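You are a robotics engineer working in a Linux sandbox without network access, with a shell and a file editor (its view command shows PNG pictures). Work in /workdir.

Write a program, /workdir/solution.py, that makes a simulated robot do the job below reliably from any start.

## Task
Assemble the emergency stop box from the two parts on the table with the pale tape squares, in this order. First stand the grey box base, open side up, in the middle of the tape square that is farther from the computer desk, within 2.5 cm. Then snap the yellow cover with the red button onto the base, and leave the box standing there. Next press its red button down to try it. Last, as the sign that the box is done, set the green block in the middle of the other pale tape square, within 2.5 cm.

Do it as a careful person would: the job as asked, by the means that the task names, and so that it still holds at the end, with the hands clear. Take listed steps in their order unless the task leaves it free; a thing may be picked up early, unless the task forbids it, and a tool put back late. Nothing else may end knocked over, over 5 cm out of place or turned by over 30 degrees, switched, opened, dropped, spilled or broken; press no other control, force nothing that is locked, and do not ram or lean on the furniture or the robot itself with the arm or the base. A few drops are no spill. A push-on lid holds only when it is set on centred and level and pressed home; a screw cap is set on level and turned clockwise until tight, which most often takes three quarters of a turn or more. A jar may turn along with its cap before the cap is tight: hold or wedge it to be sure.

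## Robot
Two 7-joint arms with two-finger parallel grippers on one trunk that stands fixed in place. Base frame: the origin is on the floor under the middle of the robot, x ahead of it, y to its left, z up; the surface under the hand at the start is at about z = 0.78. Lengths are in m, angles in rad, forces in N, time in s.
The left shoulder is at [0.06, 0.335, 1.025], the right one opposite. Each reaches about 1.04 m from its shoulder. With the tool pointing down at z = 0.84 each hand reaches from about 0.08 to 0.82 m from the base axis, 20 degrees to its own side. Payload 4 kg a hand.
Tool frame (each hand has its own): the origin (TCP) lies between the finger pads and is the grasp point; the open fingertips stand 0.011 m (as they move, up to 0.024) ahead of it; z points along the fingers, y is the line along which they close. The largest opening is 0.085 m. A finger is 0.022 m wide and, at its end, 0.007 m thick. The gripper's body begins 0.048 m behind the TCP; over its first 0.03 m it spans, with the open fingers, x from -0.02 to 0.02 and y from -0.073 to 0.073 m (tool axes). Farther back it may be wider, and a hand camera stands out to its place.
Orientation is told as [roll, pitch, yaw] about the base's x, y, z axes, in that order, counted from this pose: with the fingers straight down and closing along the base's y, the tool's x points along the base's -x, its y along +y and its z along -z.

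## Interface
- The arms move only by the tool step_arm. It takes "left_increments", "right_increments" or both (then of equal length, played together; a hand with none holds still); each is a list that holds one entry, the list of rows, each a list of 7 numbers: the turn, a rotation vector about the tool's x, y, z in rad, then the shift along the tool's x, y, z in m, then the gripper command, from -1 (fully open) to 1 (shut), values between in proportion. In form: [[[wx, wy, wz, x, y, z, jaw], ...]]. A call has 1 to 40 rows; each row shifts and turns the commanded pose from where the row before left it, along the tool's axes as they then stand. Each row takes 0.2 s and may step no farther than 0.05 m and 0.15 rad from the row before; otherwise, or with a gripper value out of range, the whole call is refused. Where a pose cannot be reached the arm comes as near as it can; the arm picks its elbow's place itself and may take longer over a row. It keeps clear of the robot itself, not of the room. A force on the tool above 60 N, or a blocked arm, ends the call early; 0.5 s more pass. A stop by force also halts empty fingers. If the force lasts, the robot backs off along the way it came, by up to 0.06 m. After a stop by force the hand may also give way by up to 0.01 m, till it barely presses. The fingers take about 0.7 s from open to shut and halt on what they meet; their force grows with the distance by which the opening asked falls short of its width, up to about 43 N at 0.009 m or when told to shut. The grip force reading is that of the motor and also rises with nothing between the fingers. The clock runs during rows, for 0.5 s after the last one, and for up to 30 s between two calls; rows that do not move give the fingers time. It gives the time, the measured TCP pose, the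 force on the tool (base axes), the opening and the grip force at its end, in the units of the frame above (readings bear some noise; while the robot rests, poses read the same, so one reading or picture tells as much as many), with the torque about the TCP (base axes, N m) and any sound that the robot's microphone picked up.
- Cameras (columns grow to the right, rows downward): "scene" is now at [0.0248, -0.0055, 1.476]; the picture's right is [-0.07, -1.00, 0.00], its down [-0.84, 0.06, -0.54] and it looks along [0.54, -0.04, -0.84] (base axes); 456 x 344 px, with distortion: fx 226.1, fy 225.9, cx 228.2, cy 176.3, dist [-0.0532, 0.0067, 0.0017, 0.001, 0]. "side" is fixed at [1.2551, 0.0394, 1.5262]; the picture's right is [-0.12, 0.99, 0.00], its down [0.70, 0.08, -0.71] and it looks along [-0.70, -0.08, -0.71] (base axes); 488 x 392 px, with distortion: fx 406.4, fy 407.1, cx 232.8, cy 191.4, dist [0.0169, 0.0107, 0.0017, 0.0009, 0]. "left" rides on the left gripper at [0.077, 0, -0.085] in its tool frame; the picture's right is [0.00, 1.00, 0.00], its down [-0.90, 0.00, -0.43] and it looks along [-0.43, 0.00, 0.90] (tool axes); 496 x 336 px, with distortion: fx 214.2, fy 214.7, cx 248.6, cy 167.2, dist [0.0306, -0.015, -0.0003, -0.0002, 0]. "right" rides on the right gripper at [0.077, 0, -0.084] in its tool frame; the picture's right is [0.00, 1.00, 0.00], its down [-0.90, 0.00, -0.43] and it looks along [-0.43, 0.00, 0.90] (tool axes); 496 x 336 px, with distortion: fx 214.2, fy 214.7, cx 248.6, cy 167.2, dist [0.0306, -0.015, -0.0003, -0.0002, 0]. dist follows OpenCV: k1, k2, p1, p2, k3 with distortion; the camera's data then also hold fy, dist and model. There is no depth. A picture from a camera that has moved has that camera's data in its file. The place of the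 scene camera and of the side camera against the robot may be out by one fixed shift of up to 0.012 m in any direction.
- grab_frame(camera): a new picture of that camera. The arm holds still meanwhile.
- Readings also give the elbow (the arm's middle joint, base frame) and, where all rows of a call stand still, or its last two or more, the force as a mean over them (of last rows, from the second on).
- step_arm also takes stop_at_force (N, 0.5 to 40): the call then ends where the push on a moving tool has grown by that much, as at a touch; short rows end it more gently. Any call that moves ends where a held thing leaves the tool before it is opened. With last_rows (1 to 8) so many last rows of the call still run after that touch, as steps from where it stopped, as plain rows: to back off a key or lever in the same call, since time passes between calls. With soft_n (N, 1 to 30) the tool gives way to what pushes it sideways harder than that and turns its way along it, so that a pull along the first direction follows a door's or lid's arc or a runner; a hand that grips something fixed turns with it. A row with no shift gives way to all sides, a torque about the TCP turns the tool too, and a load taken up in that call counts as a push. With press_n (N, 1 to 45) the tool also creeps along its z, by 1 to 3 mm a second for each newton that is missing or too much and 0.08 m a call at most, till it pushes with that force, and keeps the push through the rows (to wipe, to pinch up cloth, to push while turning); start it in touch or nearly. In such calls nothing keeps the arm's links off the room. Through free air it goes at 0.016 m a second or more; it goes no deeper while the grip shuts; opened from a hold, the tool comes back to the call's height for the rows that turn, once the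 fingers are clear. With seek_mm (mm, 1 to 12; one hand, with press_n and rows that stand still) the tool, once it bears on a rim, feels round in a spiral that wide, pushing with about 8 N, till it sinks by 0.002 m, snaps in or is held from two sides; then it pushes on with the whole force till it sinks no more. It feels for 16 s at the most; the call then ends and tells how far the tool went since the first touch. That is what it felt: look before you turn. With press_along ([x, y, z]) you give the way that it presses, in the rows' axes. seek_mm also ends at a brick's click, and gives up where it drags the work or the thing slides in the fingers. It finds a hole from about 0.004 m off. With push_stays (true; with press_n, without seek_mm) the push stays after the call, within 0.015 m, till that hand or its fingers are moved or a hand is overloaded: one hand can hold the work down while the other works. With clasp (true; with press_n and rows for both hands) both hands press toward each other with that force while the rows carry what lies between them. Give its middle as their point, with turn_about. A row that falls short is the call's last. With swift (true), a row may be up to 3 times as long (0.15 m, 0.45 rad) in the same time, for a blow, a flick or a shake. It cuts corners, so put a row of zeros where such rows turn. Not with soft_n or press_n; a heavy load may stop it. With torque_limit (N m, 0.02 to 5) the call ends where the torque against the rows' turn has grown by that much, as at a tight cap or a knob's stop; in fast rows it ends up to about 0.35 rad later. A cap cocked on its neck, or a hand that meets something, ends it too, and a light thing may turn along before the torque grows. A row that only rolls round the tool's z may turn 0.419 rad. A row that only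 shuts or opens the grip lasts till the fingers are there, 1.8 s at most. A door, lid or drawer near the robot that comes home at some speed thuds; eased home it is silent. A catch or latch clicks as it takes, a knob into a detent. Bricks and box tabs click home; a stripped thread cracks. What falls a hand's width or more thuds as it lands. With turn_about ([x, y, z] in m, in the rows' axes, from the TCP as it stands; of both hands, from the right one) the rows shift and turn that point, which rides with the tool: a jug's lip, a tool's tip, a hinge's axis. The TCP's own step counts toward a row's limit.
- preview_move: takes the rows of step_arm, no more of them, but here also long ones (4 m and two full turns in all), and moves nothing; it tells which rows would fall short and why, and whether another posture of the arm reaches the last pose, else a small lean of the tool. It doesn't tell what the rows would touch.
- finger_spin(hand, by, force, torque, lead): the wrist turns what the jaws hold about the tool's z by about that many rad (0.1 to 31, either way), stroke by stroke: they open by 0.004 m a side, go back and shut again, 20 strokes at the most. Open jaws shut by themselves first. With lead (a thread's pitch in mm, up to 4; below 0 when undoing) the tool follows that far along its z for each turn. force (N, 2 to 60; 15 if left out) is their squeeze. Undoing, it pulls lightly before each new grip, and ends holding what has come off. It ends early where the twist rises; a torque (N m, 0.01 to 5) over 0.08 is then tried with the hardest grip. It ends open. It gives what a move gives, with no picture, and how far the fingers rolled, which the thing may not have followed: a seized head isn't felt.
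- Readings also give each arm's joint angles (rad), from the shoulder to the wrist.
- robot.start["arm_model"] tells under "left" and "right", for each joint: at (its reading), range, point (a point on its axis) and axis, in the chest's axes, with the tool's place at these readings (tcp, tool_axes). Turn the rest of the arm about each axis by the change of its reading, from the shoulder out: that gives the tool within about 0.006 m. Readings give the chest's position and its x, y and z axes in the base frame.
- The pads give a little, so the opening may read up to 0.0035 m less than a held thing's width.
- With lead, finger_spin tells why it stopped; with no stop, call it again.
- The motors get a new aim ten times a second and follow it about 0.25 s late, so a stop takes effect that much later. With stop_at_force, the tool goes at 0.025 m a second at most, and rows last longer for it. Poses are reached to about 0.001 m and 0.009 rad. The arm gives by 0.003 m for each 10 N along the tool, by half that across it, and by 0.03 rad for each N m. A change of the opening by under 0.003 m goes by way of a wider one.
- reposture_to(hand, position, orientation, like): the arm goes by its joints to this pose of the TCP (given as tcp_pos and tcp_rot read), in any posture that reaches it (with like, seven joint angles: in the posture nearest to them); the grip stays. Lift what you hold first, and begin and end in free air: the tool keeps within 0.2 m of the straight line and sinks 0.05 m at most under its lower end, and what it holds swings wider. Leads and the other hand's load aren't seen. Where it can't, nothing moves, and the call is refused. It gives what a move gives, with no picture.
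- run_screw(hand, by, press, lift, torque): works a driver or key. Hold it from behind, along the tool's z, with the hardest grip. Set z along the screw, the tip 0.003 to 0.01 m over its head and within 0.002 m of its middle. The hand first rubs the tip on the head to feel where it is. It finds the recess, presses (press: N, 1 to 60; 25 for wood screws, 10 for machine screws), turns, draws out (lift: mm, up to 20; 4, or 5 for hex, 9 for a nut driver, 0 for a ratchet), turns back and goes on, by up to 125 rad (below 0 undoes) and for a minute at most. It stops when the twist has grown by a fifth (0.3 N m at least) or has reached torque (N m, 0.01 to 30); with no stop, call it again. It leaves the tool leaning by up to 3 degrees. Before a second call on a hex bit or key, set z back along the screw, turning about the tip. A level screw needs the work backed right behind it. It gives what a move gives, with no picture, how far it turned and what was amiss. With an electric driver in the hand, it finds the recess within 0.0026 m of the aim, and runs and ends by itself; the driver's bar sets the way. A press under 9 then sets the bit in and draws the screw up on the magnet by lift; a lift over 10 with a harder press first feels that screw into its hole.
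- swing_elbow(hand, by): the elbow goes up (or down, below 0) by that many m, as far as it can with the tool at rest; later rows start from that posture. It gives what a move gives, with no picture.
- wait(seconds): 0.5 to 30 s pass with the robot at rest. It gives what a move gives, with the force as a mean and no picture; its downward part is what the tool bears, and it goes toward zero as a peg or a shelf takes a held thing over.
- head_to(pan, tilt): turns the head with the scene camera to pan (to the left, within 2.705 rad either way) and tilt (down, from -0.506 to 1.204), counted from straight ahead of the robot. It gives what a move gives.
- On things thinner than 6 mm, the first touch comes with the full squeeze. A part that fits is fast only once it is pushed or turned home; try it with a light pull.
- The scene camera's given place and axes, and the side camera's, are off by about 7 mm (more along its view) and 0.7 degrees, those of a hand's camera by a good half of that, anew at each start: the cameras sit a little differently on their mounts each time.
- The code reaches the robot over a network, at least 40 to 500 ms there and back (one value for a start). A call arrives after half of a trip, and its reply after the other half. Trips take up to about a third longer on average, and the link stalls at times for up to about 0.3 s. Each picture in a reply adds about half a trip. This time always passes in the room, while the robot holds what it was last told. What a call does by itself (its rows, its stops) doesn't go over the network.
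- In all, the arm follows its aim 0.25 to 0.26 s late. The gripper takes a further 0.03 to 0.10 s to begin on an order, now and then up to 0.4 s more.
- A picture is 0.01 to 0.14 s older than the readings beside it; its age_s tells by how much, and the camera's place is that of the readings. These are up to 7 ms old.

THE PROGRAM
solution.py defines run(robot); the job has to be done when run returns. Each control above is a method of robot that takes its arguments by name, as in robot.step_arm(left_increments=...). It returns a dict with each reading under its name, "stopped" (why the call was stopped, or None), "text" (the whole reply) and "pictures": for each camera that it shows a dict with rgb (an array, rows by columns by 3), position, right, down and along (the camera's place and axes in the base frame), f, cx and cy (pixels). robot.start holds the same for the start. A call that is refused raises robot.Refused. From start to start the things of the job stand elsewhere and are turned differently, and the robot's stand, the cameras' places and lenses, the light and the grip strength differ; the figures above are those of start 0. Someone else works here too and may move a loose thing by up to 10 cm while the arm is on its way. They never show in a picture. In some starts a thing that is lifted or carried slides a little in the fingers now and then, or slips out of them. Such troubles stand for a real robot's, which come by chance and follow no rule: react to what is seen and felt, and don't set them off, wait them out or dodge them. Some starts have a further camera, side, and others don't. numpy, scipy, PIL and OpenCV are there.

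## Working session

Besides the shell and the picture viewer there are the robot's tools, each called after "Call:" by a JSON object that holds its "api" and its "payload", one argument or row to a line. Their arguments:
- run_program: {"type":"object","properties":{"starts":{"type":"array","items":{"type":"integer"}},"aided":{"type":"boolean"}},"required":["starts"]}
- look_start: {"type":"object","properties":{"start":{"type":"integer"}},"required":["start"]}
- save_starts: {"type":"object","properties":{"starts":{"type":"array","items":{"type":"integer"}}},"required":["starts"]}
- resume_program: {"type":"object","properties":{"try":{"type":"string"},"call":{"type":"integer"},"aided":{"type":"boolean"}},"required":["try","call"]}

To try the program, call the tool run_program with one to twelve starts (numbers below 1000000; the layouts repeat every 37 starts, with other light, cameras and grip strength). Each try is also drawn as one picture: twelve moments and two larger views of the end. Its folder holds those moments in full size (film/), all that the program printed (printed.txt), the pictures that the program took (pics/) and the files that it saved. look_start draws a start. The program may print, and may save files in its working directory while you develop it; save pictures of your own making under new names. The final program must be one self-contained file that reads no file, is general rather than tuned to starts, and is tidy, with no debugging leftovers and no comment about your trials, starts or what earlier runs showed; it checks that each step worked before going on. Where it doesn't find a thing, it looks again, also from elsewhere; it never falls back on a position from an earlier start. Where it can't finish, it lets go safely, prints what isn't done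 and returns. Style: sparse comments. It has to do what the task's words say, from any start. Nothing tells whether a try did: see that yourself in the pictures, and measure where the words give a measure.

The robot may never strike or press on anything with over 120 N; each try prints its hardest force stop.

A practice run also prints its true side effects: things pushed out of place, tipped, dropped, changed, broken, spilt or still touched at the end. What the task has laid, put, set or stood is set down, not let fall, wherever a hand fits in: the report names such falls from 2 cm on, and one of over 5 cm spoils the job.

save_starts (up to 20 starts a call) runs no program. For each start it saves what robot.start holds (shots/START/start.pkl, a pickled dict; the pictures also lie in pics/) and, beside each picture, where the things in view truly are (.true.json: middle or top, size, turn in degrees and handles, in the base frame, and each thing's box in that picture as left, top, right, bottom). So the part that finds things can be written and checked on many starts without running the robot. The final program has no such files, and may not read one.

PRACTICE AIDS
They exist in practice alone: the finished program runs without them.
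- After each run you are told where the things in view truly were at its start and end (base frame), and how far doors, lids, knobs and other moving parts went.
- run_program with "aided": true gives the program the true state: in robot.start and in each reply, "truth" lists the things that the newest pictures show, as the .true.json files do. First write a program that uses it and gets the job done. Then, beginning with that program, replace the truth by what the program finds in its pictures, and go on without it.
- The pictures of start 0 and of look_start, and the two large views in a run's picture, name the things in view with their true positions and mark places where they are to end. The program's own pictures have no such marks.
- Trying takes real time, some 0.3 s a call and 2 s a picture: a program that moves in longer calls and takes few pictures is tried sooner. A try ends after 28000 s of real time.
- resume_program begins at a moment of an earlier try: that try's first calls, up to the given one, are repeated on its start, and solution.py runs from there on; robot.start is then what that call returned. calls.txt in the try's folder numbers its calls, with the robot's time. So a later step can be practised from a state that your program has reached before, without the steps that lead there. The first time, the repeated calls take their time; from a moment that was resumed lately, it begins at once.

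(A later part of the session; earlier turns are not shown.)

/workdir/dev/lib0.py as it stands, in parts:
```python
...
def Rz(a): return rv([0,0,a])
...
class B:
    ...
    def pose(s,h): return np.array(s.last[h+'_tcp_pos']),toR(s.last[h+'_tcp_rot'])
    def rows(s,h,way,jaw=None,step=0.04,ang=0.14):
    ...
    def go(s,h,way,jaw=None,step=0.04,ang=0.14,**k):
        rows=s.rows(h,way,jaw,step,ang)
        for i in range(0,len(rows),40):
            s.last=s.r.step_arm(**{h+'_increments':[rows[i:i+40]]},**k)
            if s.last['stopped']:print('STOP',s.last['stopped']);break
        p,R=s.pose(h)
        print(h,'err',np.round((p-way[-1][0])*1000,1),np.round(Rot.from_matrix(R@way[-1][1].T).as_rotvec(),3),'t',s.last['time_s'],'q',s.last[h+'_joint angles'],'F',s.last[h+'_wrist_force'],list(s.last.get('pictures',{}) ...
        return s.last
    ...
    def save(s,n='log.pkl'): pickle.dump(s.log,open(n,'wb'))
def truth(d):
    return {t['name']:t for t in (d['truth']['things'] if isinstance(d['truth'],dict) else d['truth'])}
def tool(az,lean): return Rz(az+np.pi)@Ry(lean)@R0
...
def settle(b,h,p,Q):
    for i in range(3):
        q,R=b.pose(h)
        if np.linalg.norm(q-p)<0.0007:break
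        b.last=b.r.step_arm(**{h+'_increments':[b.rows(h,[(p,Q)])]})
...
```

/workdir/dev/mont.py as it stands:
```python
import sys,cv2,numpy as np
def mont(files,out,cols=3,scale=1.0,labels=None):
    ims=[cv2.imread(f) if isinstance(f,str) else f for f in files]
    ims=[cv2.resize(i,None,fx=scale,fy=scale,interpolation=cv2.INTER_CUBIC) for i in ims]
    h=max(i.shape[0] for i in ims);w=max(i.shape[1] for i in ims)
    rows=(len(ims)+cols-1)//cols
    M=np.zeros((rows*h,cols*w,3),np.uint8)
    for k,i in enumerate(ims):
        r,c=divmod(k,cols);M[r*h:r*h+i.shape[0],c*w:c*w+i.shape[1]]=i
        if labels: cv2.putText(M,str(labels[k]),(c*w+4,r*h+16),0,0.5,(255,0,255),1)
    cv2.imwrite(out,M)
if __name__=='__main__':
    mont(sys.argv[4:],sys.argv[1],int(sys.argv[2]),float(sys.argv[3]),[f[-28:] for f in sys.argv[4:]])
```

```bash
cd /workdir; grep -v '^right err' runs/005_start0/printed.txt | cut -c1-260 | head -52; python3 - <<'E'
import pickle,sys,cv2
sys.path.insert(0,'dev')
from mont import mont
L=pickle.load(open('runs/005_start0/log.pkl','rb'))
want=[0,2,6,7,9,10,12,13,14,15,23,24]
print([(i,l[0]) for i,l in enumerate(L)])
mont([L[i][2]['pictures'][L[i][1]]['rgb'][...,::-1].copy() for i in want],'dev/m1.png',4,1,[L[i][0] for i in want])
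E
```

```text
left err [-2.7 -0.2  0. ] [-0.005  0.002  0.001] t 2.1 q [-0.627, -0.03, -0.363, 1.712, -0.016, 1.459, 2.606] F [0.4, -0.3, 0.8] []
above base [('x base', [0.518, -0.04, 0.802], -148.0, 0, None), ('button', [0.57, -0.27, 0.845], None, None, 0.0), (' cover', [0.57, -0.27, 0.803], 0.0, 0, None)]
down 9.2 [0.523, -0.0472, 0.8034] [0.0, 0.501, -1.009] F [-0.6, -0.7, -0.4] T [-0.02, 0.0, 0.04] w 0.0853 None []
at base [('x base', [0.518, -0.04, 0.802], -148.0, 0, None), ('button', [0.57, -0.27, 0.845], None, None, 0.0), (' cover', [0.57, -0.27, 0.803], 0.0, 0, None)]
grip 0.0763 42.9 [0.1, 0.6, 0.9] 11.0
grip base [('x base', [0.518, -0.04, 0.802], -148.0, 0, None), ('button', [0.57, -0.27, 0.845], None, None, 0.0), (' cover', [0.57, -0.27, 0.803], 0.0, 0, None)]
lift 12.2 [0.5218, -0.0484, 0.843] [0.002, 0.501, -1.009] F [1.5, -0.1, -1.1] T [0.01, 0.0, 0.0] w 0.0763 None []
lift base [('x base', [0.517, -0.041, 0.842], -148.0, 0, None), ('button', [0.57, -0.27, 0.845], None, None, 0.0), (' cover', [0.57, -0.27, 0.803], 0.0, 0, None)]
STOP stopped in row 5 (right hand): the force on the tool changed by as much as was asked; the commanded pose now lies on the row's line, as far along as the tool got
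set 18.8 [0.7214, -0.2144, 0.8038] [0.002, 0.501, -2.939] F [0.1, -0.5, 0.4] T [0.05, -0.02, 0.04] w 0.0763 stopped in row 5 (right hand): the force on the tool changed by as much as was asked; the commanded pose now lies on the row's line, as far along as the
set base [('x base', [0.73, -0.212, 0.802], 102.0, 0, None), ('button', [0.57, -0.27, 0.845], None, None, 0.0), (' cover', [0.57, -0.27, 0.803], 0.0, 0, None)]
grip 0.0853 0.1 [0.2, 0.4, -0.2] 20.0
open base [('x base', [0.73, -0.212, 0.802], 102.0, 0, None), ('button', [0.57, -0.27, 0.845], None, None, 0.0), (' cover', [0.57, -0.27, 0.803], 0.0, 0, None)]
above placed [('x base', [0.73, -0.212, 0.802], 102.0, 0, None), ('button', [0.57, -0.27, 0.845], None, None, 0.0), (' cover', [0.57, -0.27, 0.803], 0.0, 0, None)]
above cover [('x base', [0.73, -0.212, 0.802], 102.0, 0, None), ('button', [0.57, -0.27, 0.845], None, None, 0.0), (' cover', [0.57, -0.27, 0.803], 0.0, 0, None)]
down 30.7 [0.5697, -0.2875, 0.8138] [-0.003, 0.5, -1.567] F [-0.7, 0.1, -0.8] T [0.01, -0.03, -0.02] w 0.0853 None []
at cover [('x base', [0.73, -0.212, 0.802], 102.0, 0, None), ('button', [0.57, -0.27, 0.845], None, None, 0.0), (' cover', [0.57, -0.27, 0.803], 0.0, 0, None)]
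grip 0.0762 42.0 [0.9, -0.6, 0.3] 32.5
grip cover [('x base', [0.73, -0.212, 0.802], 102.0, 0, None), ('button', [0.57, -0.27, 0.845], None, None, 0.0), (' cover', [0.57, -0.27, 0.803], 0.0, 0, None)]
grip cover [('x base', [0.73, -0.212, 0.802], 102.0, 0, None), ('button', [0.57, -0.27, 0.845], None, None, 0.0), (' cover', [0.57, -0.27, 0.803], 0.0, 0, None)]
lift 34.1 [0.5706, -0.2892, 0.8687] [0.002, 0.499, -1.572] F [0.1, -0.3, -1.3] T [0.0, -0.01, 0.0] w 0.0762 None []
lift cover [('x base', [0.73, -0.212, 0.802], 102.0, 0, None), ('button', [0.57, -0.271, 0.899], None, None, 0.0), (' cover', [0.571, -0.271, 0.857], 0.0, 0, None)]
behind base [('x base', [0.73, -0.212, 0.802], 102.0, 0, None), ('button', [0.651, -0.228, 0.899], None, None, 0.0), (' cover', [0.651, -0.228, 0.857], -78.0, 0, None)]
over base [('x base', [0.73, -0.212, 0.802], 102.0, 0, None), ('button', [0.73, -0.212, 0.9], None, None, 0.0), (' cover', [0.73, -0.212, 0.858], -78.0, 0, None)]
STOP stopped in row 11 (right hand): the force on the tool changed by as much as was asked; the commanded pose now lies on the row's line, as far along as the tool got
set 42.6 [0.713, -0.2162, 0.834] [-0.003, 0.501, -2.935] F [0.3, -0.7, -1.9] T [0.02, 0.06, 0.01] w 0.0762 stopped in row 11 (right hand): the force on the tool changed by as much as was asked; the commanded pose now lies on the row's line, as far along as the
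set cover [('x base', [0.73, -0.213, 0.802], 102.0, 0, None), ('button', [0.73, -0.213, 0.864], None, None, 0.0), (' cover', [0.73, -0.213, 0.822], -78.0, 0, None)]
set cover [('x base', [0.73, -0.213, 0.802], 102.0, 0, None), ('button', [0.73, -0.213, 0.864], None, None, 0.0), (' cover', [0.73, -0.213, 0.822], -78.0, 0, None)]
press 8 45.2 [0.7134, -0.2161, 0.8339] [-0.004, 0.501, -2.938] F [-1.6, -0.4, 6.6] T [-0.06, 0.31, -0.01] w 0.0762 None []
pressed [('x base', [0.731, -0.213, 0.802], 102.0, 0, None), ('button', [0.73, -0.213, 0.864], None, None, 0.0), (' cover', [0.731, -0.213, 0.822], -78.0, 0, None)]
press 15 47.6 [0.7138, -0.216, 0.8338] [-0.004, 0.506, -2.937] F [-4.4, -0.7, 15.6] T [-0.05, 0.41, 0.0] w 0.0762 None []
pressed [('x base', [0.731, -0.212, 0.802], 102.0, 0, None), ('button', [0.731, -0.212, 0.864], None, None, 0.0), (' cover', [0.731, -0.212, 0.822], -78.0, 0, None)]
press 25 50.1 [0.7159, -0.2158, 0.8335] [-0.003, 0.52, -2.936] F [-7.0, -0.6, 25.2] T [0.08, 0.23, 0.02] w 0.0762 None []
pressed [('x base', [0.733, -0.212, 0.802], 102.0, 0, None), ('button', [0.733, -0.212, 0.864], None, None, 0.0), (' cover', [0.733, -0.212, 0.822], -78.0, 0, None)]
press 35 52.6 [0.718, -0.2153, 0.8329] [0.0, 0.54, -2.936] F [-9.5, -2.5, 34.0] T [0.03, -0.11, 0.02] w 0.0762 None []
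pressed [('x base', [0.735, -0.212, 0.802], 102.0, 0, None), ('button', [0.735, -0.212, 0.864], None, None, 0.0), (' cover', [0.735, -0.212, 0.822], -78.0, 0, None)]
press 45 55.6 [0.723, -0.2148, 0.8207] [0.004, 0.545, -2.934] F [-0.1, -1.4, 0.7] T [-0.04, 0.12, -0.06] w 0.0762 stopped in row 8 (right hand): the arm was blocked; the commanded pose is now the measured one ['stops so far: 1', 'stopped in row 8 (right hand):
pressed [('x base', [0.739, -0.212, 0.802], 101.0, 0, None), ('button', [0.739, -0.212, 0.864], None, None, 0.0), (' cover', [0.739, -0.212, 0.822], -78.0, 0, None)]
unload 57.1 [0.7225, -0.2153, 0.8225] [0.004, 0.546, -2.934] F [-0.2, 1.0, -1.4] T [-0.02, 0.04, 0.01] w 0.0762 None ['stops so far: 1']
pull 59.1 [0.7237, -0.2153, 0.837] [0.004, 0.546, -2.934] F [0.4, 0.1, -1.6] T [0.01, 0.04, 0.0] w 0.0762 None ['stops so far: 1']
pull [('x base', [0.738, -0.212, 0.818], 101.0, 0, None), ('button', [0.738, -0.212, 0.88], None, None, 0.0), (' cover', [0.738, -0.212, 0.838], -78.0, 0, None)]
pull [('x base', [0.738, -0.212, 0.818], 101.0, 0, None), ('button', [0.738, -0.212, 0.88], None, None, 0.0), (' cover', [0.738, -0.212, 0.838], -78.0, 0, None)]
STOP stopped in row 8 (right hand): the force on the tool changed by as much as was asked; the commanded pose now lies on the row's line, as far along as the tool got
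set 62.0 [0.7222, -0.2137, 0.8213] [0.003, 0.545, -2.934] F [1.2, -0.1, -0.1] T [0.0, 0.06, 0.01] w 0.0762 stopped in row 8 (right hand): the force on the tool changed by as much as was asked; the commanded pose now lies on the row's line, as far along as the 
grip 0.0852 0.1 [0.5, 0.9, -0.8] 63.1
done [('x base', [0.738, -0.21, 0.802], 101.0, 0, None), ('button', [0.738, -0.21, 0.864], None, None, 0.0), (' cover', [0.738, -0.21, 0.822], -78.0, 0, None)]
grip 0.0 34.9 [0.0, -0.5, 0.5] 66.3
[ 0.738 -0.21   0.877]
STOP stopped in row 8 (right hand): the force on the tool changed by as much as was asked; the commanded pose now lies on the row's line, as far along as the tool got
touch 69.4 [0.7264, -0.2123, 0.9096] [-0.002, 0.499, -2.937] F [0.4, 0.5, 0.8] T [-0.05, 0.0, 0.02] w 0.0 stopped in row 8 (right hand): the force on the tool changed by as much as was asked; the commanded pose now lies on the row's line, as far along as the t
touch [('x base', [0.738, -0.21, 0.802], 101.0, 0, None), ('button', [0.738, -0.21, 0.864], None, None, 0.0), (' cover', [0.738, -0.21, 0.822], -78.0, 0, None)]
push 70.7 [0.7264, -0.2123, 0.9095] [-0.002, 0.501, -2.937] F [-0.5, -1.1, 3.0] T [-0.02, 0.02, 0.03] w 0.0 None ['stops so far: 1']
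[(0, 'above base'), (1, 'at base'), (2, 'grip base'), (3, 'lift base'), (4, 'set base'), (5, 'open base'), (6, 'above placed'), (7, 'above cover'), (8, 'at cover'), (9, 'grip cover'), (10, 'grip cover'), (11, 'lift cover'), (12, 'behind base'), (13, 'over base'), (14, 'set cover'), (15, 'set cover'), (16, 'pressed'), (17, 'pressed'), (18, 'pressed'), (19, 'pressed'), (20, 'pressed'), (21, 'pull'), (22, 'pull'), (23, 'done'), (24, 'touch'), (25, 'push'), (26, 'push'), (27, 'push'), (28, 'push'), (29, 'push'), (30, 'push'), (31, 'push'), (32, 'end'), (33, 'end')]
```

View /workdir/dev/m1.png

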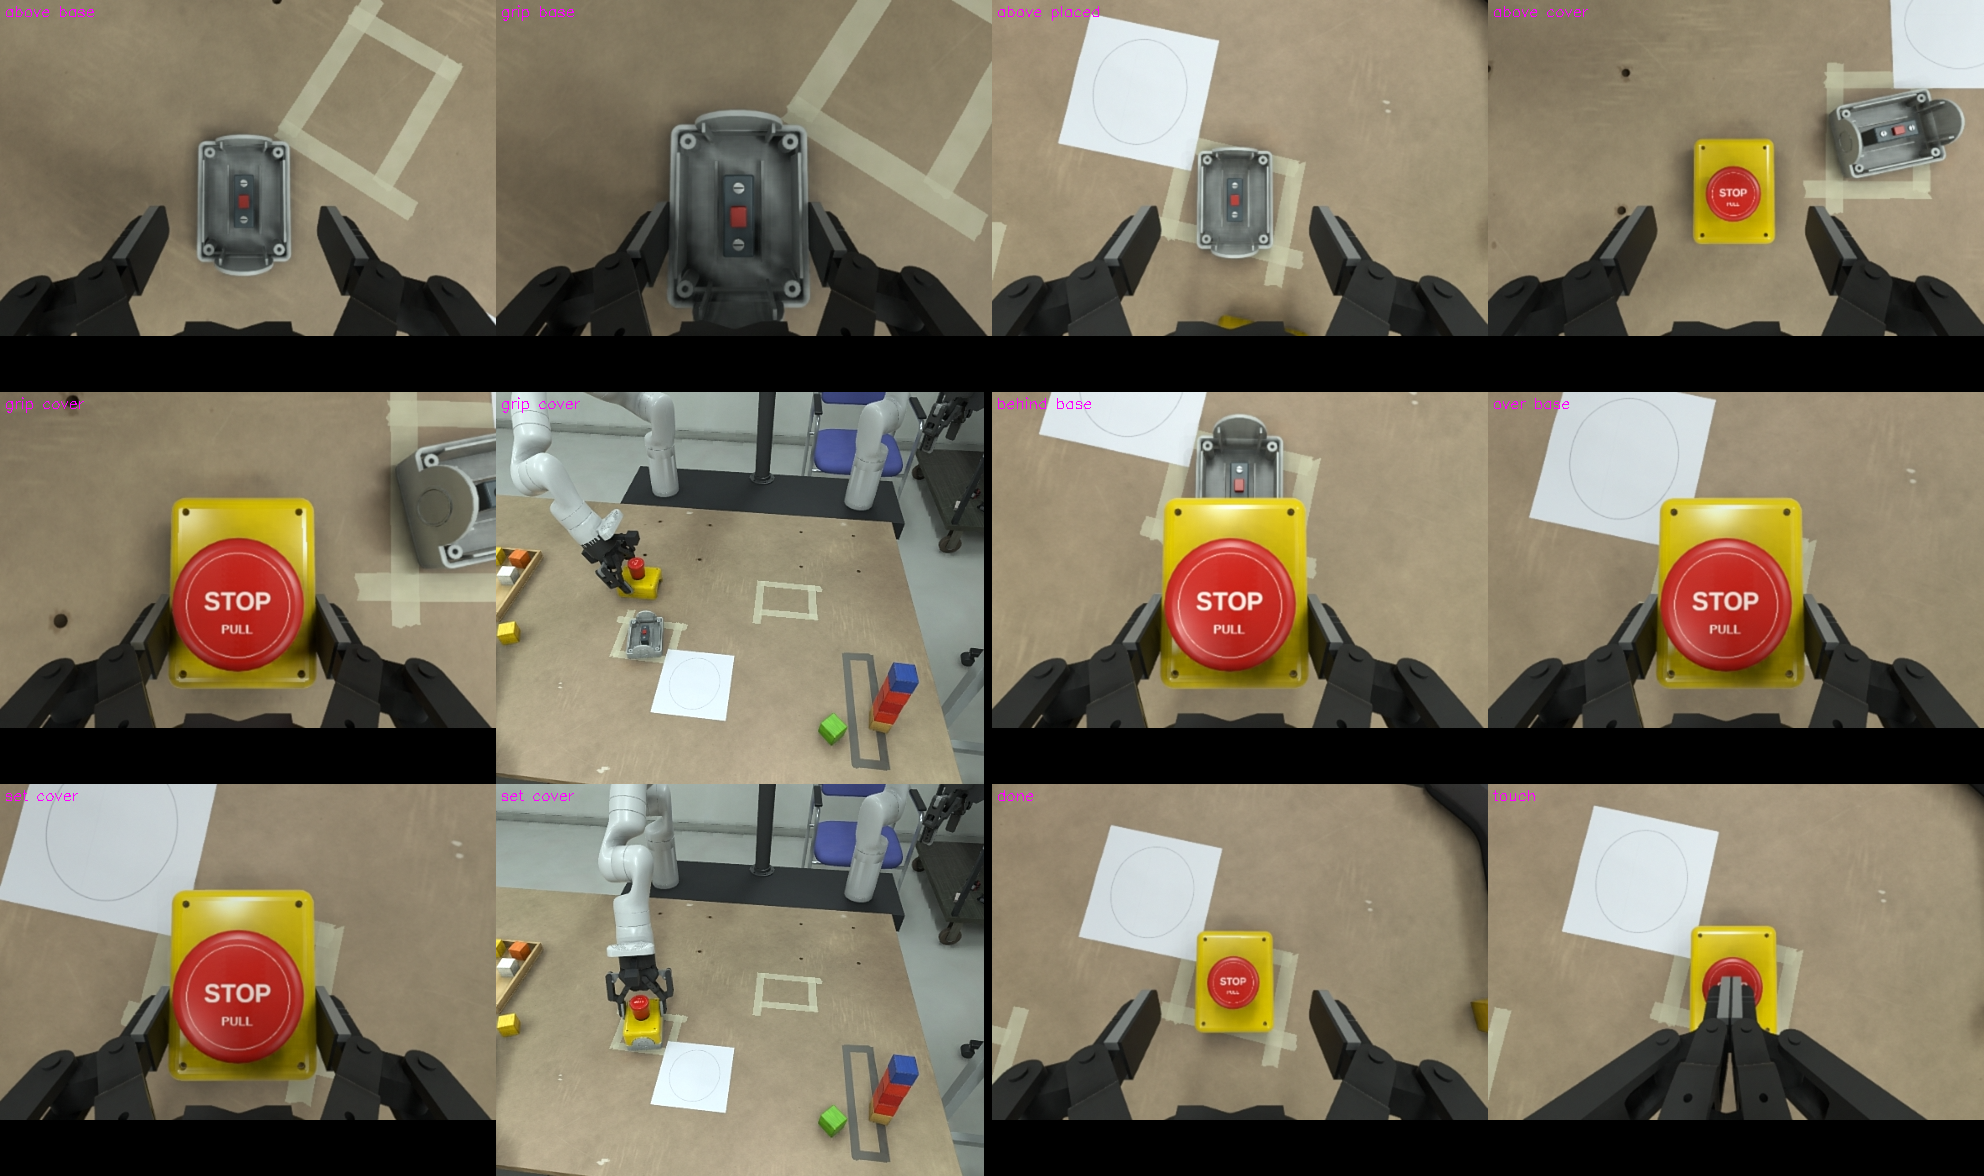

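```bash
cd /workdir; grep -n -i -o '^[a-z]* [0-9. ]*\|heard[^]]*' runs/005_start0/printed.txt | grep -B1 heard; grep '^set 42' runs/005_start0/printed.txt | cut -c250-; grep '^push [0-9]' runs/005_start0/printed.txt | cut -c1-120; sed -n 30,42p runs/005_start0/calls.txt | cut -c1-200
```

```text
38:set 42.6 
38:heard: snap', "stopped in row 11 (right hand): the force on the tool changed by as much as was asked; the commanded pose now lies on the row's line, as far along as the tool got"
--
80:push 74.4 
80:heard: click', 'stops so far: 1'
long as the tool got ['heard: snap', "stopped in row 11 (right hand): the force on the tool changed by as much as was asked; the commanded pose now lies on the row's line, as far along as the tool got"]
push 70.7 [0.7264, -0.2123, 0.9095] [-0.002, 0.501, -2.937] F [-0.5, -1.1, 3.0] T [-0.02, 0.02, 0.03] w 0.0 None ['stops
push 71.9 [0.7269, -0.2123, 0.9093] [-0.002, 0.503, -2.937] F [-1.5, -1.3, 4.7] T [-0.04, 0.01, -0.01] w 0.0 None ['stop
push 73.2 [0.7276, -0.2121, 0.9092] [-0.002, 0.505, -2.937] F [-2.1, -0.2, 7.1] T [0.0, 0.03, 0.05] w 0.0 None ['stops s
push 74.4 [0.7277, -0.212, 0.9049] [0.0, 0.507, -2.937] F [0.4, -0.3, 4.0] T [0.02, 0.0, 0.02] w 0.0 None ['heard: click
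push 75.6 [0.7277, -0.212, 0.9048] [0.0, 0.504, -2.937] F [0.0, -0.6, 6.3] T [-0.03, -0.02, 0.01] w 0.0 None ['stops so 
push 76.9 [0.7277, -0.212, 0.9047] [0.0, 0.506, -2.937] F [-3.0, -0.3, 9.6] T [-0.01, 0.03, -0.02] w 0.0 None ['stops so
push 78.1 [0.7277, -0.2121, 0.9047] [-0.002, 0.509, -2.936] F [-2.4, 0.3, 11.3] T [0.03, 0.0, 0.0] w 0.0 None ['stops so
30 37.2 s step_arm
31 37.3 s grab_frame
32 38.6 s step_arm
33 39.5 s step_arm
34 39.6 s grab_frame
35 42.6 s step_arm
36 42.7 s grab_frame
37 42.9 s grab_frame
38 45.2 s step_arm
39 45.3 s grab_frame
40 47.6 s step_arm
41 47.8 s grab_frame
42 50.1 s step_arm
```

```bash
cd /workdir; cat dev/lib0.py > solution.py; cat >> solution.py <<'E'
def run(robot):
    b=B(robot);h='right';b.jaw[h]=1
    b.last=robot.wait(seconds=0.5)
    up=np.array([0,0,1.]);u=lambda a:np.array([np.cos(a),np.sin(a),0])
    p0,Q=b.pose(h);az=0.2
    def st():
        T=truth(robot.grab_frame(camera='right'));B_,C=T['switch box base'],T['switch box cover']
        return np.array(B_['centre']),np.array(C['centre']),B_['yaw'],C['yaw'],B_['tilt'],C['tilt']
    for da,dl,dy in((6,0,0),(-6,0,0),(0,8,0),(4,0,0),(-4,0,0),(0,5,0),(3,0,0),(-3,0,0),(0,0,6),(2,0,0),(-2,0,0),(0,3,0),(1,0,0),(0,0,0)):
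        B_,C,yb,yc,*_=st();p,R=b.pose(h)
        g=p+(B_-C)*[1,1,0]+da*1e-3*u(az)+dl*1e-3*u(az+np.pi/2);g[2]=0.862
        R=Rz(np.radians(dy+(yb-yc+90)%180-90))@R
        settle(b,h,g,R);b.last=robot.step_arm(right_increments=[b.rows(h,[(g,R)])])
        s0=st()
        b.last=robot.step_arm(right_increments=[b.rows(h,[(g*[1,1,0]+0.826*up,R)],step=0.001)],stop_at_force=3)
        s=st()
        print((da,dl,dy),'off',((s0[1]-s0[0])*1000)[:2].round(),'->',((s[1]-s[0])*1000).round(),'basemoved',((s[0]-s0[0])*1000).round(),s[2:],b.last['right_tcp_pos'][2],b.last['right_wrist_force'],b.last['right_torque'],b.last.get('heard'))
        if b.last['right_tcp_pos'][2]<0.841:
            for i in range(12):
                if 'heard' in b.last:break
                p,R=b.pose(h)
                b.last=robot.step_arm(right_increments=[b.rows(h,[(p-0.001*up,R)])+[[0]*6+[1]]*3]);s=st()
                print('    ',((s[1]-s[0])*1000).round(),s[2:],b.last['right_tcp_pos'][2],b.last['right_wrist_force'],b.last.get('heard'))
            break
        p,R=b.pose(h)
        b.last=robot.step_arm(right_increments=[b.rows(h,[(p*[1,1,0]+0.864*up,R)],step=0.01)])
E
```

```text
(no output)
```

Call:
{"api": "resume_program", "payload": {
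  "try": "005_start0",
  "call": 34,
  "aided": true
}}

```text
start 0: the program ran to its end; ended at 70 s after 31 calls; force stops 0; side effects: box cover is still touched; picture: runs/006_start0/film.png
truly, at the start (base frame, m): switch box base middle [0.518, -0.04, 0.802], turned -148.0 degrees; near tape square top [0.731, -0.213, 0.78], turned 0.0 degrees; red stop button middle [0.57, -0.27, 0.845], slid to 0.0 (shut 0.0, open 0.004); green wooden block middle [0.899, 0.188, 0.797], turned -136.0 degrees; far tape square top [0.568, 0.095, 0.78], turned 0.0 degrees; contact actuator middle [0.518, -0.04, 0.808], slid to -0.0 (shut 0.0, open 0.004); switch box cover middle [0.57, -0.27, 0.803], turned 0.0 degrees
truly, at the end (base frame, m): switch box base middle [0.731, -0.212, 0.802], turned 102.0 degrees; near tape square top [0.731, -0.213, 0.78], turned 0.0 degrees; red stop button middle [0.737, -0.211, 0.864], slid to 0.0 (shut 0.0, open 0.004); green wooden block middle [0.899, 0.188, 0.797], turned -136.0 degrees; far tape square top [0.568, 0.095, 0.78], turned 0.0 degrees; switch box cover middle [0.737, -0.211, 0.822], turned -78.0 degrees; contact actuator middle [0.731, -0.212, 0.808], slid to -0.0 (shut 0.0, open 0.004); target sheet middle [0.824, -0.085, 0.78]; yellow wooden block middle [0.76, -0.515, 0.797], turned 22.0 degrees; white wooden block middle [0.591, -0.604, 0.802], turned 5.0 degrees; teach pendant middle [0.947, -0.547, 0.806], turned 10.0 degrees; orange wooden block middle [0.527, -0.606, 0.802], turned -7.0 degrees; block tray middle [0.605, -0.64, 0.793], turned 0.0 degrees
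truly, parts that move: red stop button slides from 0 (shut) to 4 (open) mm: 0 at the start, 0 to 0 on the way, 0 at the end; contact actuator slides from 0 (shut) to 4 (open) mm: -0 at the start, -0 to -0 on the way, -0 at the end; pendant enabling bar slides from 0 (shut) to 2 (open) mm: -0 at the start, -0 to -0 on the way, -0 at the end; pendant store key slides from 0 (shut) to 2 (open) mm: -0 at the start, -0 to -0 on the way, -0 at the end; pendant speed key slides from 0 (shut) to 2 (open) mm: -0 at the start, -0 to -0 on the way, -0 at the end; pendant home key slides from 0 (shut) to 2 (open) mm: -0 at the start, -0 to -0 on the way, -0 at the end; pendant run key slides from 0 (shut) to 2 (open) mm: -0 at the start, -0 to -0 on the way, -0 at the end
(6, 0, 0) off [6. 1.] -> [ 6.  1. 20.] basemoved [0. 0. 0.] (102.0, -78.0, 0, 0) 0.833 [0.4, 0.1, 1.0] [-0.04, -0.01, 0.01] None
     [ 5.  1. 20.] (102.0, -78.0, 0, 0) 0.8331 [1.0, -1.9, 1.9] None
     [ 5.  1. 20.] (102.0, -78.0, 0, 0) 0.833 [0.2, 0.4, 3.3] None
     [ 5.  1. 20.] (102.0, -78.0, 0, 0) 0.833 [-2.0, 0.5, 5.4] None
     [ 5.  0. 20.] (102.0, -78.0, 0, 0) 0.8331 [-1.4, -0.1, 6.4] None
     [ 6.  1. 20.] (102.0, -78.0, 0, 0) 0.8329 [-0.9, -0.3, 7.4] None
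     [ 6.  1. 20.] (102.0, -78.0, 0, 0) 0.8329 [-2.0, 0.0, 7.2] None
     [ 6.  1. 20.] (102.0, -78.0, 0, 0) 0.8329 [-0.8, -0.5, 8.1] None
     [ 6.  1. 20.] (102.0, -78.0, 0, 0) 0.8329 [-1.8, -0.5, 10.8] None
     [ 6.  1. 20.] (102.0, -78.0, 0, 0) 0.8329 [-1.7, -0.4, 11.7] None
     [ 5.  1. 20.] (102.0, -78.0, 0, 0) 0.8329 [-3.0, -0.7, 13.6] None
     [ 5.  1. 20.] (102.0, -78.0, 0, 0) 0.8329 [-2.0, -1.4, 12.7] None
     [ 6.  1. 20.] (102.0, -78.0, 0, 0) 0.8329 [-2.7, 0.4, 16.0] None
```

```bash
cd /workdir; cat dev/lib0.py > solution.py; cat >> solution.py <<'E'
def run(robot):
    b=B(robot);h='right';b.jaw[h]=1
    b.last=robot.wait(seconds=0.5)
    up=np.array([0,0,1.]);u=lambda a:np.array([np.cos(a),np.sin(a),0])
    p0,Q=b.pose(h);az=0.2
    def st():
        T=truth(robot.grab_frame(camera='right'));B_,C=T['switch box base'],T['switch box cover']
        return np.array(B_['centre']),np.array(C['centre']),B_['yaw'],C['yaw'],B_['tilt'],C['tilt']
    for da,dl,dy in((0,6,0),(-4,0,0),(0,4,0),(0,0,6),(3,0,0),(0,2.5,0),(0,0,3),(-2,0,0),(1,0,0),(0,0,0)):
        B_,C,yb,yc,*_=st();p,R=b.pose(h)
        g=p+(B_-C)*[1,1,0]+da*1e-3*u(az)+dl*1e-3*u(az+np.pi/2);g[2]=0.862
        D=Rz(np.radians(dy+(yb-yc+90)%180-90));R=D@R;g=g+((D-np.eye(3))@(p-C))
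        settle(b,h,g,R);b.last=robot.step_arm(right_increments=[b.rows(h,[(g,R)])])
        s0=st()
        b.last=robot.step_arm(right_increments=[b.rows(h,[(g*[1,1,0]+0.826*up,R)],step=0.001)],stop_at_force=3)
        s=st()
        f=lambda v:(Rz(-az)@v*1000).round(1)
        print((da,dl,dy),'off',f(s0[1]-s0[0]),'->',f(s[1]-s[0]),'basemoved',f(s[0]-s0[0]),s[2:],b.last['right_tcp_pos'][2],b.last['right_wrist_force'],b.last.get('heard'))
        for i in range(6):
            if 'heard' in b.last:break
            p,R=b.pose(h)
            b.last=robot.step_arm(right_increments=[b.rows(h,[(p-0.003*up,R)],step=0.001)+[[0]*6+[1]]*3]);s=st()
            print('    ',f(s[1]-s[0]),s[2:],b.last['right_tcp_pos'][2],b.last['right_wrist_force'],b.last.get('heard'))
        if 'snap' in b.last['text']:break
        for i in range(2):
            p,R=b.pose(h)
            b.last=robot.step_arm(right_increments=[b.rows(h,[(p*[1,1,0]+0.868*up,R)],step=0.01)])
E
```

```text
(no output)
```

Call:
{"api": "resume_program", "payload": {
  "try": "005_start0",
  "call": 34,
  "aided": true
}}

```text
start 0: the program ran to its end; ended at 57 s after 15 calls; force stops 0; side effects: box cover is still touched; picture: runs/007_start0/film.png
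truly, at the start (base frame, m): switch box base middle [0.518, -0.04, 0.802], turned -148.0 degrees; near tape square top [0.731, -0.213, 0.78], turned 0.0 degrees; red stop button middle [0.57, -0.27, 0.845], slid to 0.0 (shut 0.0, open 0.004); green wooden block middle [0.899, 0.188, 0.797], turned -136.0 degrees; far tape square top [0.568, 0.095, 0.78], turned 0.0 degrees; contact actuator middle [0.518, -0.04, 0.808], slid to -0.0 (shut 0.0, open 0.004); switch box cover middle [0.57, -0.27, 0.803], turned 0.0 degrees
truly, at the end (base frame, m): switch box base middle [0.731, -0.206, 0.802], turned 102.0 degrees; near tape square top [0.731, -0.213, 0.78], turned 0.0 degrees; red stop button middle [0.731, -0.206, 0.864], slid to 0.0 (shut 0.0, open 0.004); green wooden block middle [0.899, 0.188, 0.797], turned -136.0 degrees; far tape square top [0.568, 0.095, 0.78], turned 0.0 degrees; switch box cover middle [0.731, -0.206, 0.822], turned -78.0 degrees; target sheet middle [0.824, -0.084, 0.78]; yellow wooden block middle [0.76, -0.515, 0.797], turned 22.0 degrees; white wooden block middle [0.591, -0.604, 0.802], turned 5.0 degrees; teach pendant middle [0.947, -0.547, 0.806], turned 10.0 degrees; orange wooden block middle [0.527, -0.606, 0.802], turned -7.0 degrees; block tray middle [0.605, -0.64, 0.793], turned 0.0 degrees
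truly, parts that move: red stop button slides from 0 (shut) to 4 (open) mm: 0 at the start, 0 to 0 on the way, 0 at the end; contact actuator slides from 0 (shut) to 4 (open) mm: -0 at the start, -0 to -0 on the way, -0 at the end; pendant enabling bar slides from 0 (shut) to 2 (open) mm: -0 at the start, -0 to -0 on the way, -0 at the end
(0, 6, 0) off [ 0.2  6.1 49. ] -> [ 0.4  2.  24. ] basemoved [-0.2  4.1  0. ] (102.0, -78.0, 0, 3) 0.8407 [-0.4, 0.0, 0.5] None
     [ 0.4  2.  24. ] (102.0, -78.0, 0, 2) 0.8405 [0.8, -0.8, 3.8] None
     [ 2.4  1.6 24. ] (102.0, -78.0, 0, 2) 0.8401 [-1.2, -0.1, 8.2] None
     [ 1.  -0.2 21. ] (102.0, -78.0, 0, 1) 0.8373 [-1.2, 0.1, 7.0] None
     [ 0.  0. 19.] (102.0, -78.0, 0, 1) 0.8363 [-2.6, -0.5, 9.6] snap
```

```bash
cd /workdir; head -40 runs/007_start0/printed.txt | cut -c1-200
```

```text
(0, 6, 0) off [ 0.2  6.1 49. ] -> [ 0.4  2.  24. ] basemoved [-0.2  4.1  0. ] (102.0, -78.0, 0, 3) 0.8407 [-0.4, 0.0, 0.5] None
     [ 0.4  2.  24. ] (102.0, -78.0, 0, 2) 0.8405 [0.8, -0.8, 3.8] None
     [ 2.4  1.6 24. ] (102.0, -78.0, 0, 2) 0.8401 [-1.2, -0.1, 8.2] None
     [ 1.  -0.2 21. ] (102.0, -78.0, 0, 1) 0.8373 [-1.2, 0.1, 7.0] None
     [ 0.  0. 19.] (102.0, -78.0, 0, 1) 0.8363 [-2.6, -0.5, 9.6] snap
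```

```bash
cd /workdir; sed -i 's/for da,dl,dy in((0,6,0).*/for da,dl,dy in((-4,0,0),(3,0,0),(-2.2,0,0),(1.5,0,0),(-1,0,0),(0,0,0)):/' solution.py
```

```text
(no output)
```

Call:
{"api": "resume_program", "payload": {
  "try": "005_start0",
  "call": 34,
  "aided": true
}}

```text
start 0: the program ran to its end; ended at 80 s after 32 calls; force stops 0; side effects: box cover is still touched; picture: runs/008_start0/film.png
truly, at the start (base frame, m): switch box base middle [0.518, -0.04, 0.802], turned -148.0 degrees; near tape square top [0.731, -0.213, 0.78], turned 0.0 degrees; red stop button middle [0.57, -0.27, 0.845], slid to 0.0 (shut 0.0, open 0.004); green wooden block middle [0.899, 0.188, 0.797], turned -136.0 degrees; far tape square top [0.568, 0.095, 0.78], turned 0.0 degrees; contact actuator middle [0.518, -0.04, 0.808], slid to -0.0 (shut 0.0, open 0.004); switch box cover middle [0.57, -0.27, 0.803], turned 0.0 degrees
truly, at the end (base frame, m): switch box base middle [0.732, -0.212, 0.802], turned 101.0 degrees; near tape square top [0.731, -0.213, 0.78], turned 0.0 degrees; red stop button middle [0.732, -0.212, 0.864], slid to 0.0 (shut 0.0, open 0.004); green wooden block middle [0.899, 0.188, 0.797], turned -136.0 degrees; far tape square top [0.568, 0.095, 0.78], turned 0.0 degrees; switch box cover middle [0.732, -0.212, 0.822], turned -78.0 degrees; target sheet middle [0.824, -0.085, 0.78]; yellow wooden block middle [0.76, -0.515, 0.797], turned 22.0 degrees; white wooden block middle [0.591, -0.604, 0.802], turned 5.0 degrees; teach pendant middle [0.947, -0.547, 0.806], turned 10.0 degrees; orange wooden block middle [0.527, -0.606, 0.802], turned -7.0 degrees; block tray middle [0.605, -0.64, 0.793], turned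 0.0 degrees
truly, parts that move: red stop button slides from 0 (shut) to 4 (open) mm: 0 at the start, 0 to 0 on the way, 0 at the end; contact actuator slides from 0 (shut) to 4 (open) mm: -0 at the start, -0 to -0 on the way, -0 at the end; pendant enabling bar slides from 0 (shut) to 2 (open) mm: -0 at the start, -0 to -0 on the way, -0 at the end
(-4, 0, 0) off [-3.1 -0.4 48. ] -> [-3.9  0.8 20. ] basemoved [0. 0. 0.] (102.0, -78.0, 0, 0) 0.833 [-0.1, 0.0, 0.9] None
     [-3.9  0.8 20. ] (102.0, -78.0, 0, 0) 0.8332 [0.0, 0.4, 2.9] None
     [-3.1 -0.4 20. ] (102.0, -78.0, 0, 0) 0.8333 [-0.9, 0.7, 7.4] None
     [-3.1 -0.4 20. ] (102.0, -78.0, 0, 0) 0.8329 [-2.4, 1.2, 11.4] None
     [-3.1 -0.4 20. ] (102.0, -78.0, 0, 0) 0.8329 [-3.2, -0.3, 14.8] None
     [-3.1 -0.4 20. ] (102.0, -78.0, 0, 0) 0.8328 [-5.6, -1.1, 18.3] None
     [-3.1 -0.4 20. ] (102.0, -78.0, 0, 0) 0.8327 [-5.5, -0.4, 22.5] None
(3, 0, 0) off [ 3.1  0.4 49. ] -> [ 0.  0. 21.] basemoved [2.2 0.6 0. ] (101.0, -78.0, 0, 1) 0.8348 [1.1, -0.1, 0.6] None
     [ 1.  -0.2 21. ] (101.0, -78.0, 0, 1) 0.8341 [-0.7, -0.4, 4.6] None
     [ 0.  0. 20.] (101.0, -78.0, 0, 0) 0.833 [-0.4, -0.1, 5.9] snap
```

```bash
cd /workdir; cat dev/lib0.py > solution.py; cat >> solution.py <<'E'
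def run(robot):
    b=B(robot);az={'left':-np.pi,'right':np.pi};ln={'left':0,'right':0}
    T=truth(robot.start)
    def mv(h,p,a,l):
        q,R=b.pose(h);n=int(max(np.linalg.norm(p-q)/0.04,abs(a-az[h])/0.12,abs(l-ln[h])/0.08))+1
        way=[(q+(np.array(p)-q)*t,tool(az[h]+(a-az[h])*t,ln[h]+(l-ln[h])*t)) for t in np.arange(1,n+1)/n]
        b.go(h,way,step=0.05,ang=0.149);az[h]=a;ln[h]=l
    def snap(c,tag):
        d=b.snap(c,tag);T.update(truth(d))
    for c in ('left','right','scene'): snap(c,'start')
    for h,s in(('left',1),('right',-1)):
        mv(h,np.array([0.45,0.26*s,1.10]),0,0.65);b.last=robot.wait(seconds=0.5);snap(h,'near')
    for pan in(-0.8,0,0.8):
        b.last=robot.head_to(pan=pan,tilt=0.55);snap('scene',f'pan{pan}')
    b.last=robot.head_to(pan=0,tilt=0.8)
    for h,s in(('left',1),('right',-1)):
        mv(h,np.array([0.68,0.22 if s>0 else -0.12,1.08]),0,0.75);b.last=robot.wait(seconds=0.5);snap(h,'far')
        mv(h,np.array([0.36,0.45*s,1.12]),0,0.3)
    snap('scene','parked')
    def look(h,c,a,l,d,tag):
        Q=tool(a,l);p=c-Q@np.array([-0.43,0,0.9])*d-Q@np.array([0.077,0,-0.085])
        mv(h,p,a,l);b.last=robot.wait(seconds=0.5);snap(h,tag)
    c=np.array(T['switch box cover']['centre'])
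    for a,l,d in((0,0.5,0.26),(0.8,0.3,0.22),(1.57,0.5,0.21)): look('right',c,a,l,d,'cover')
    mv('right',np.array([0.36,-0.45,1.12]),0,0.3)
    c=np.array(T['switch box base']['centre'])
    if c[0]<0.76:
        for a,l,d in((0,0.5,0.26),(-0.8,0.5,0.19)): look('left',c,a,l,d,'base')
    c=np.array(T['green wooden block']['centre'])
    p,R=b.pose('left');mv('left',np.array([*p[:2],1.02]),0,0.6)
    look('left',c,-0.2,0.8,0.36,'block')
    b.log.append(T);b.save()
E
```

```text
(no output)
```

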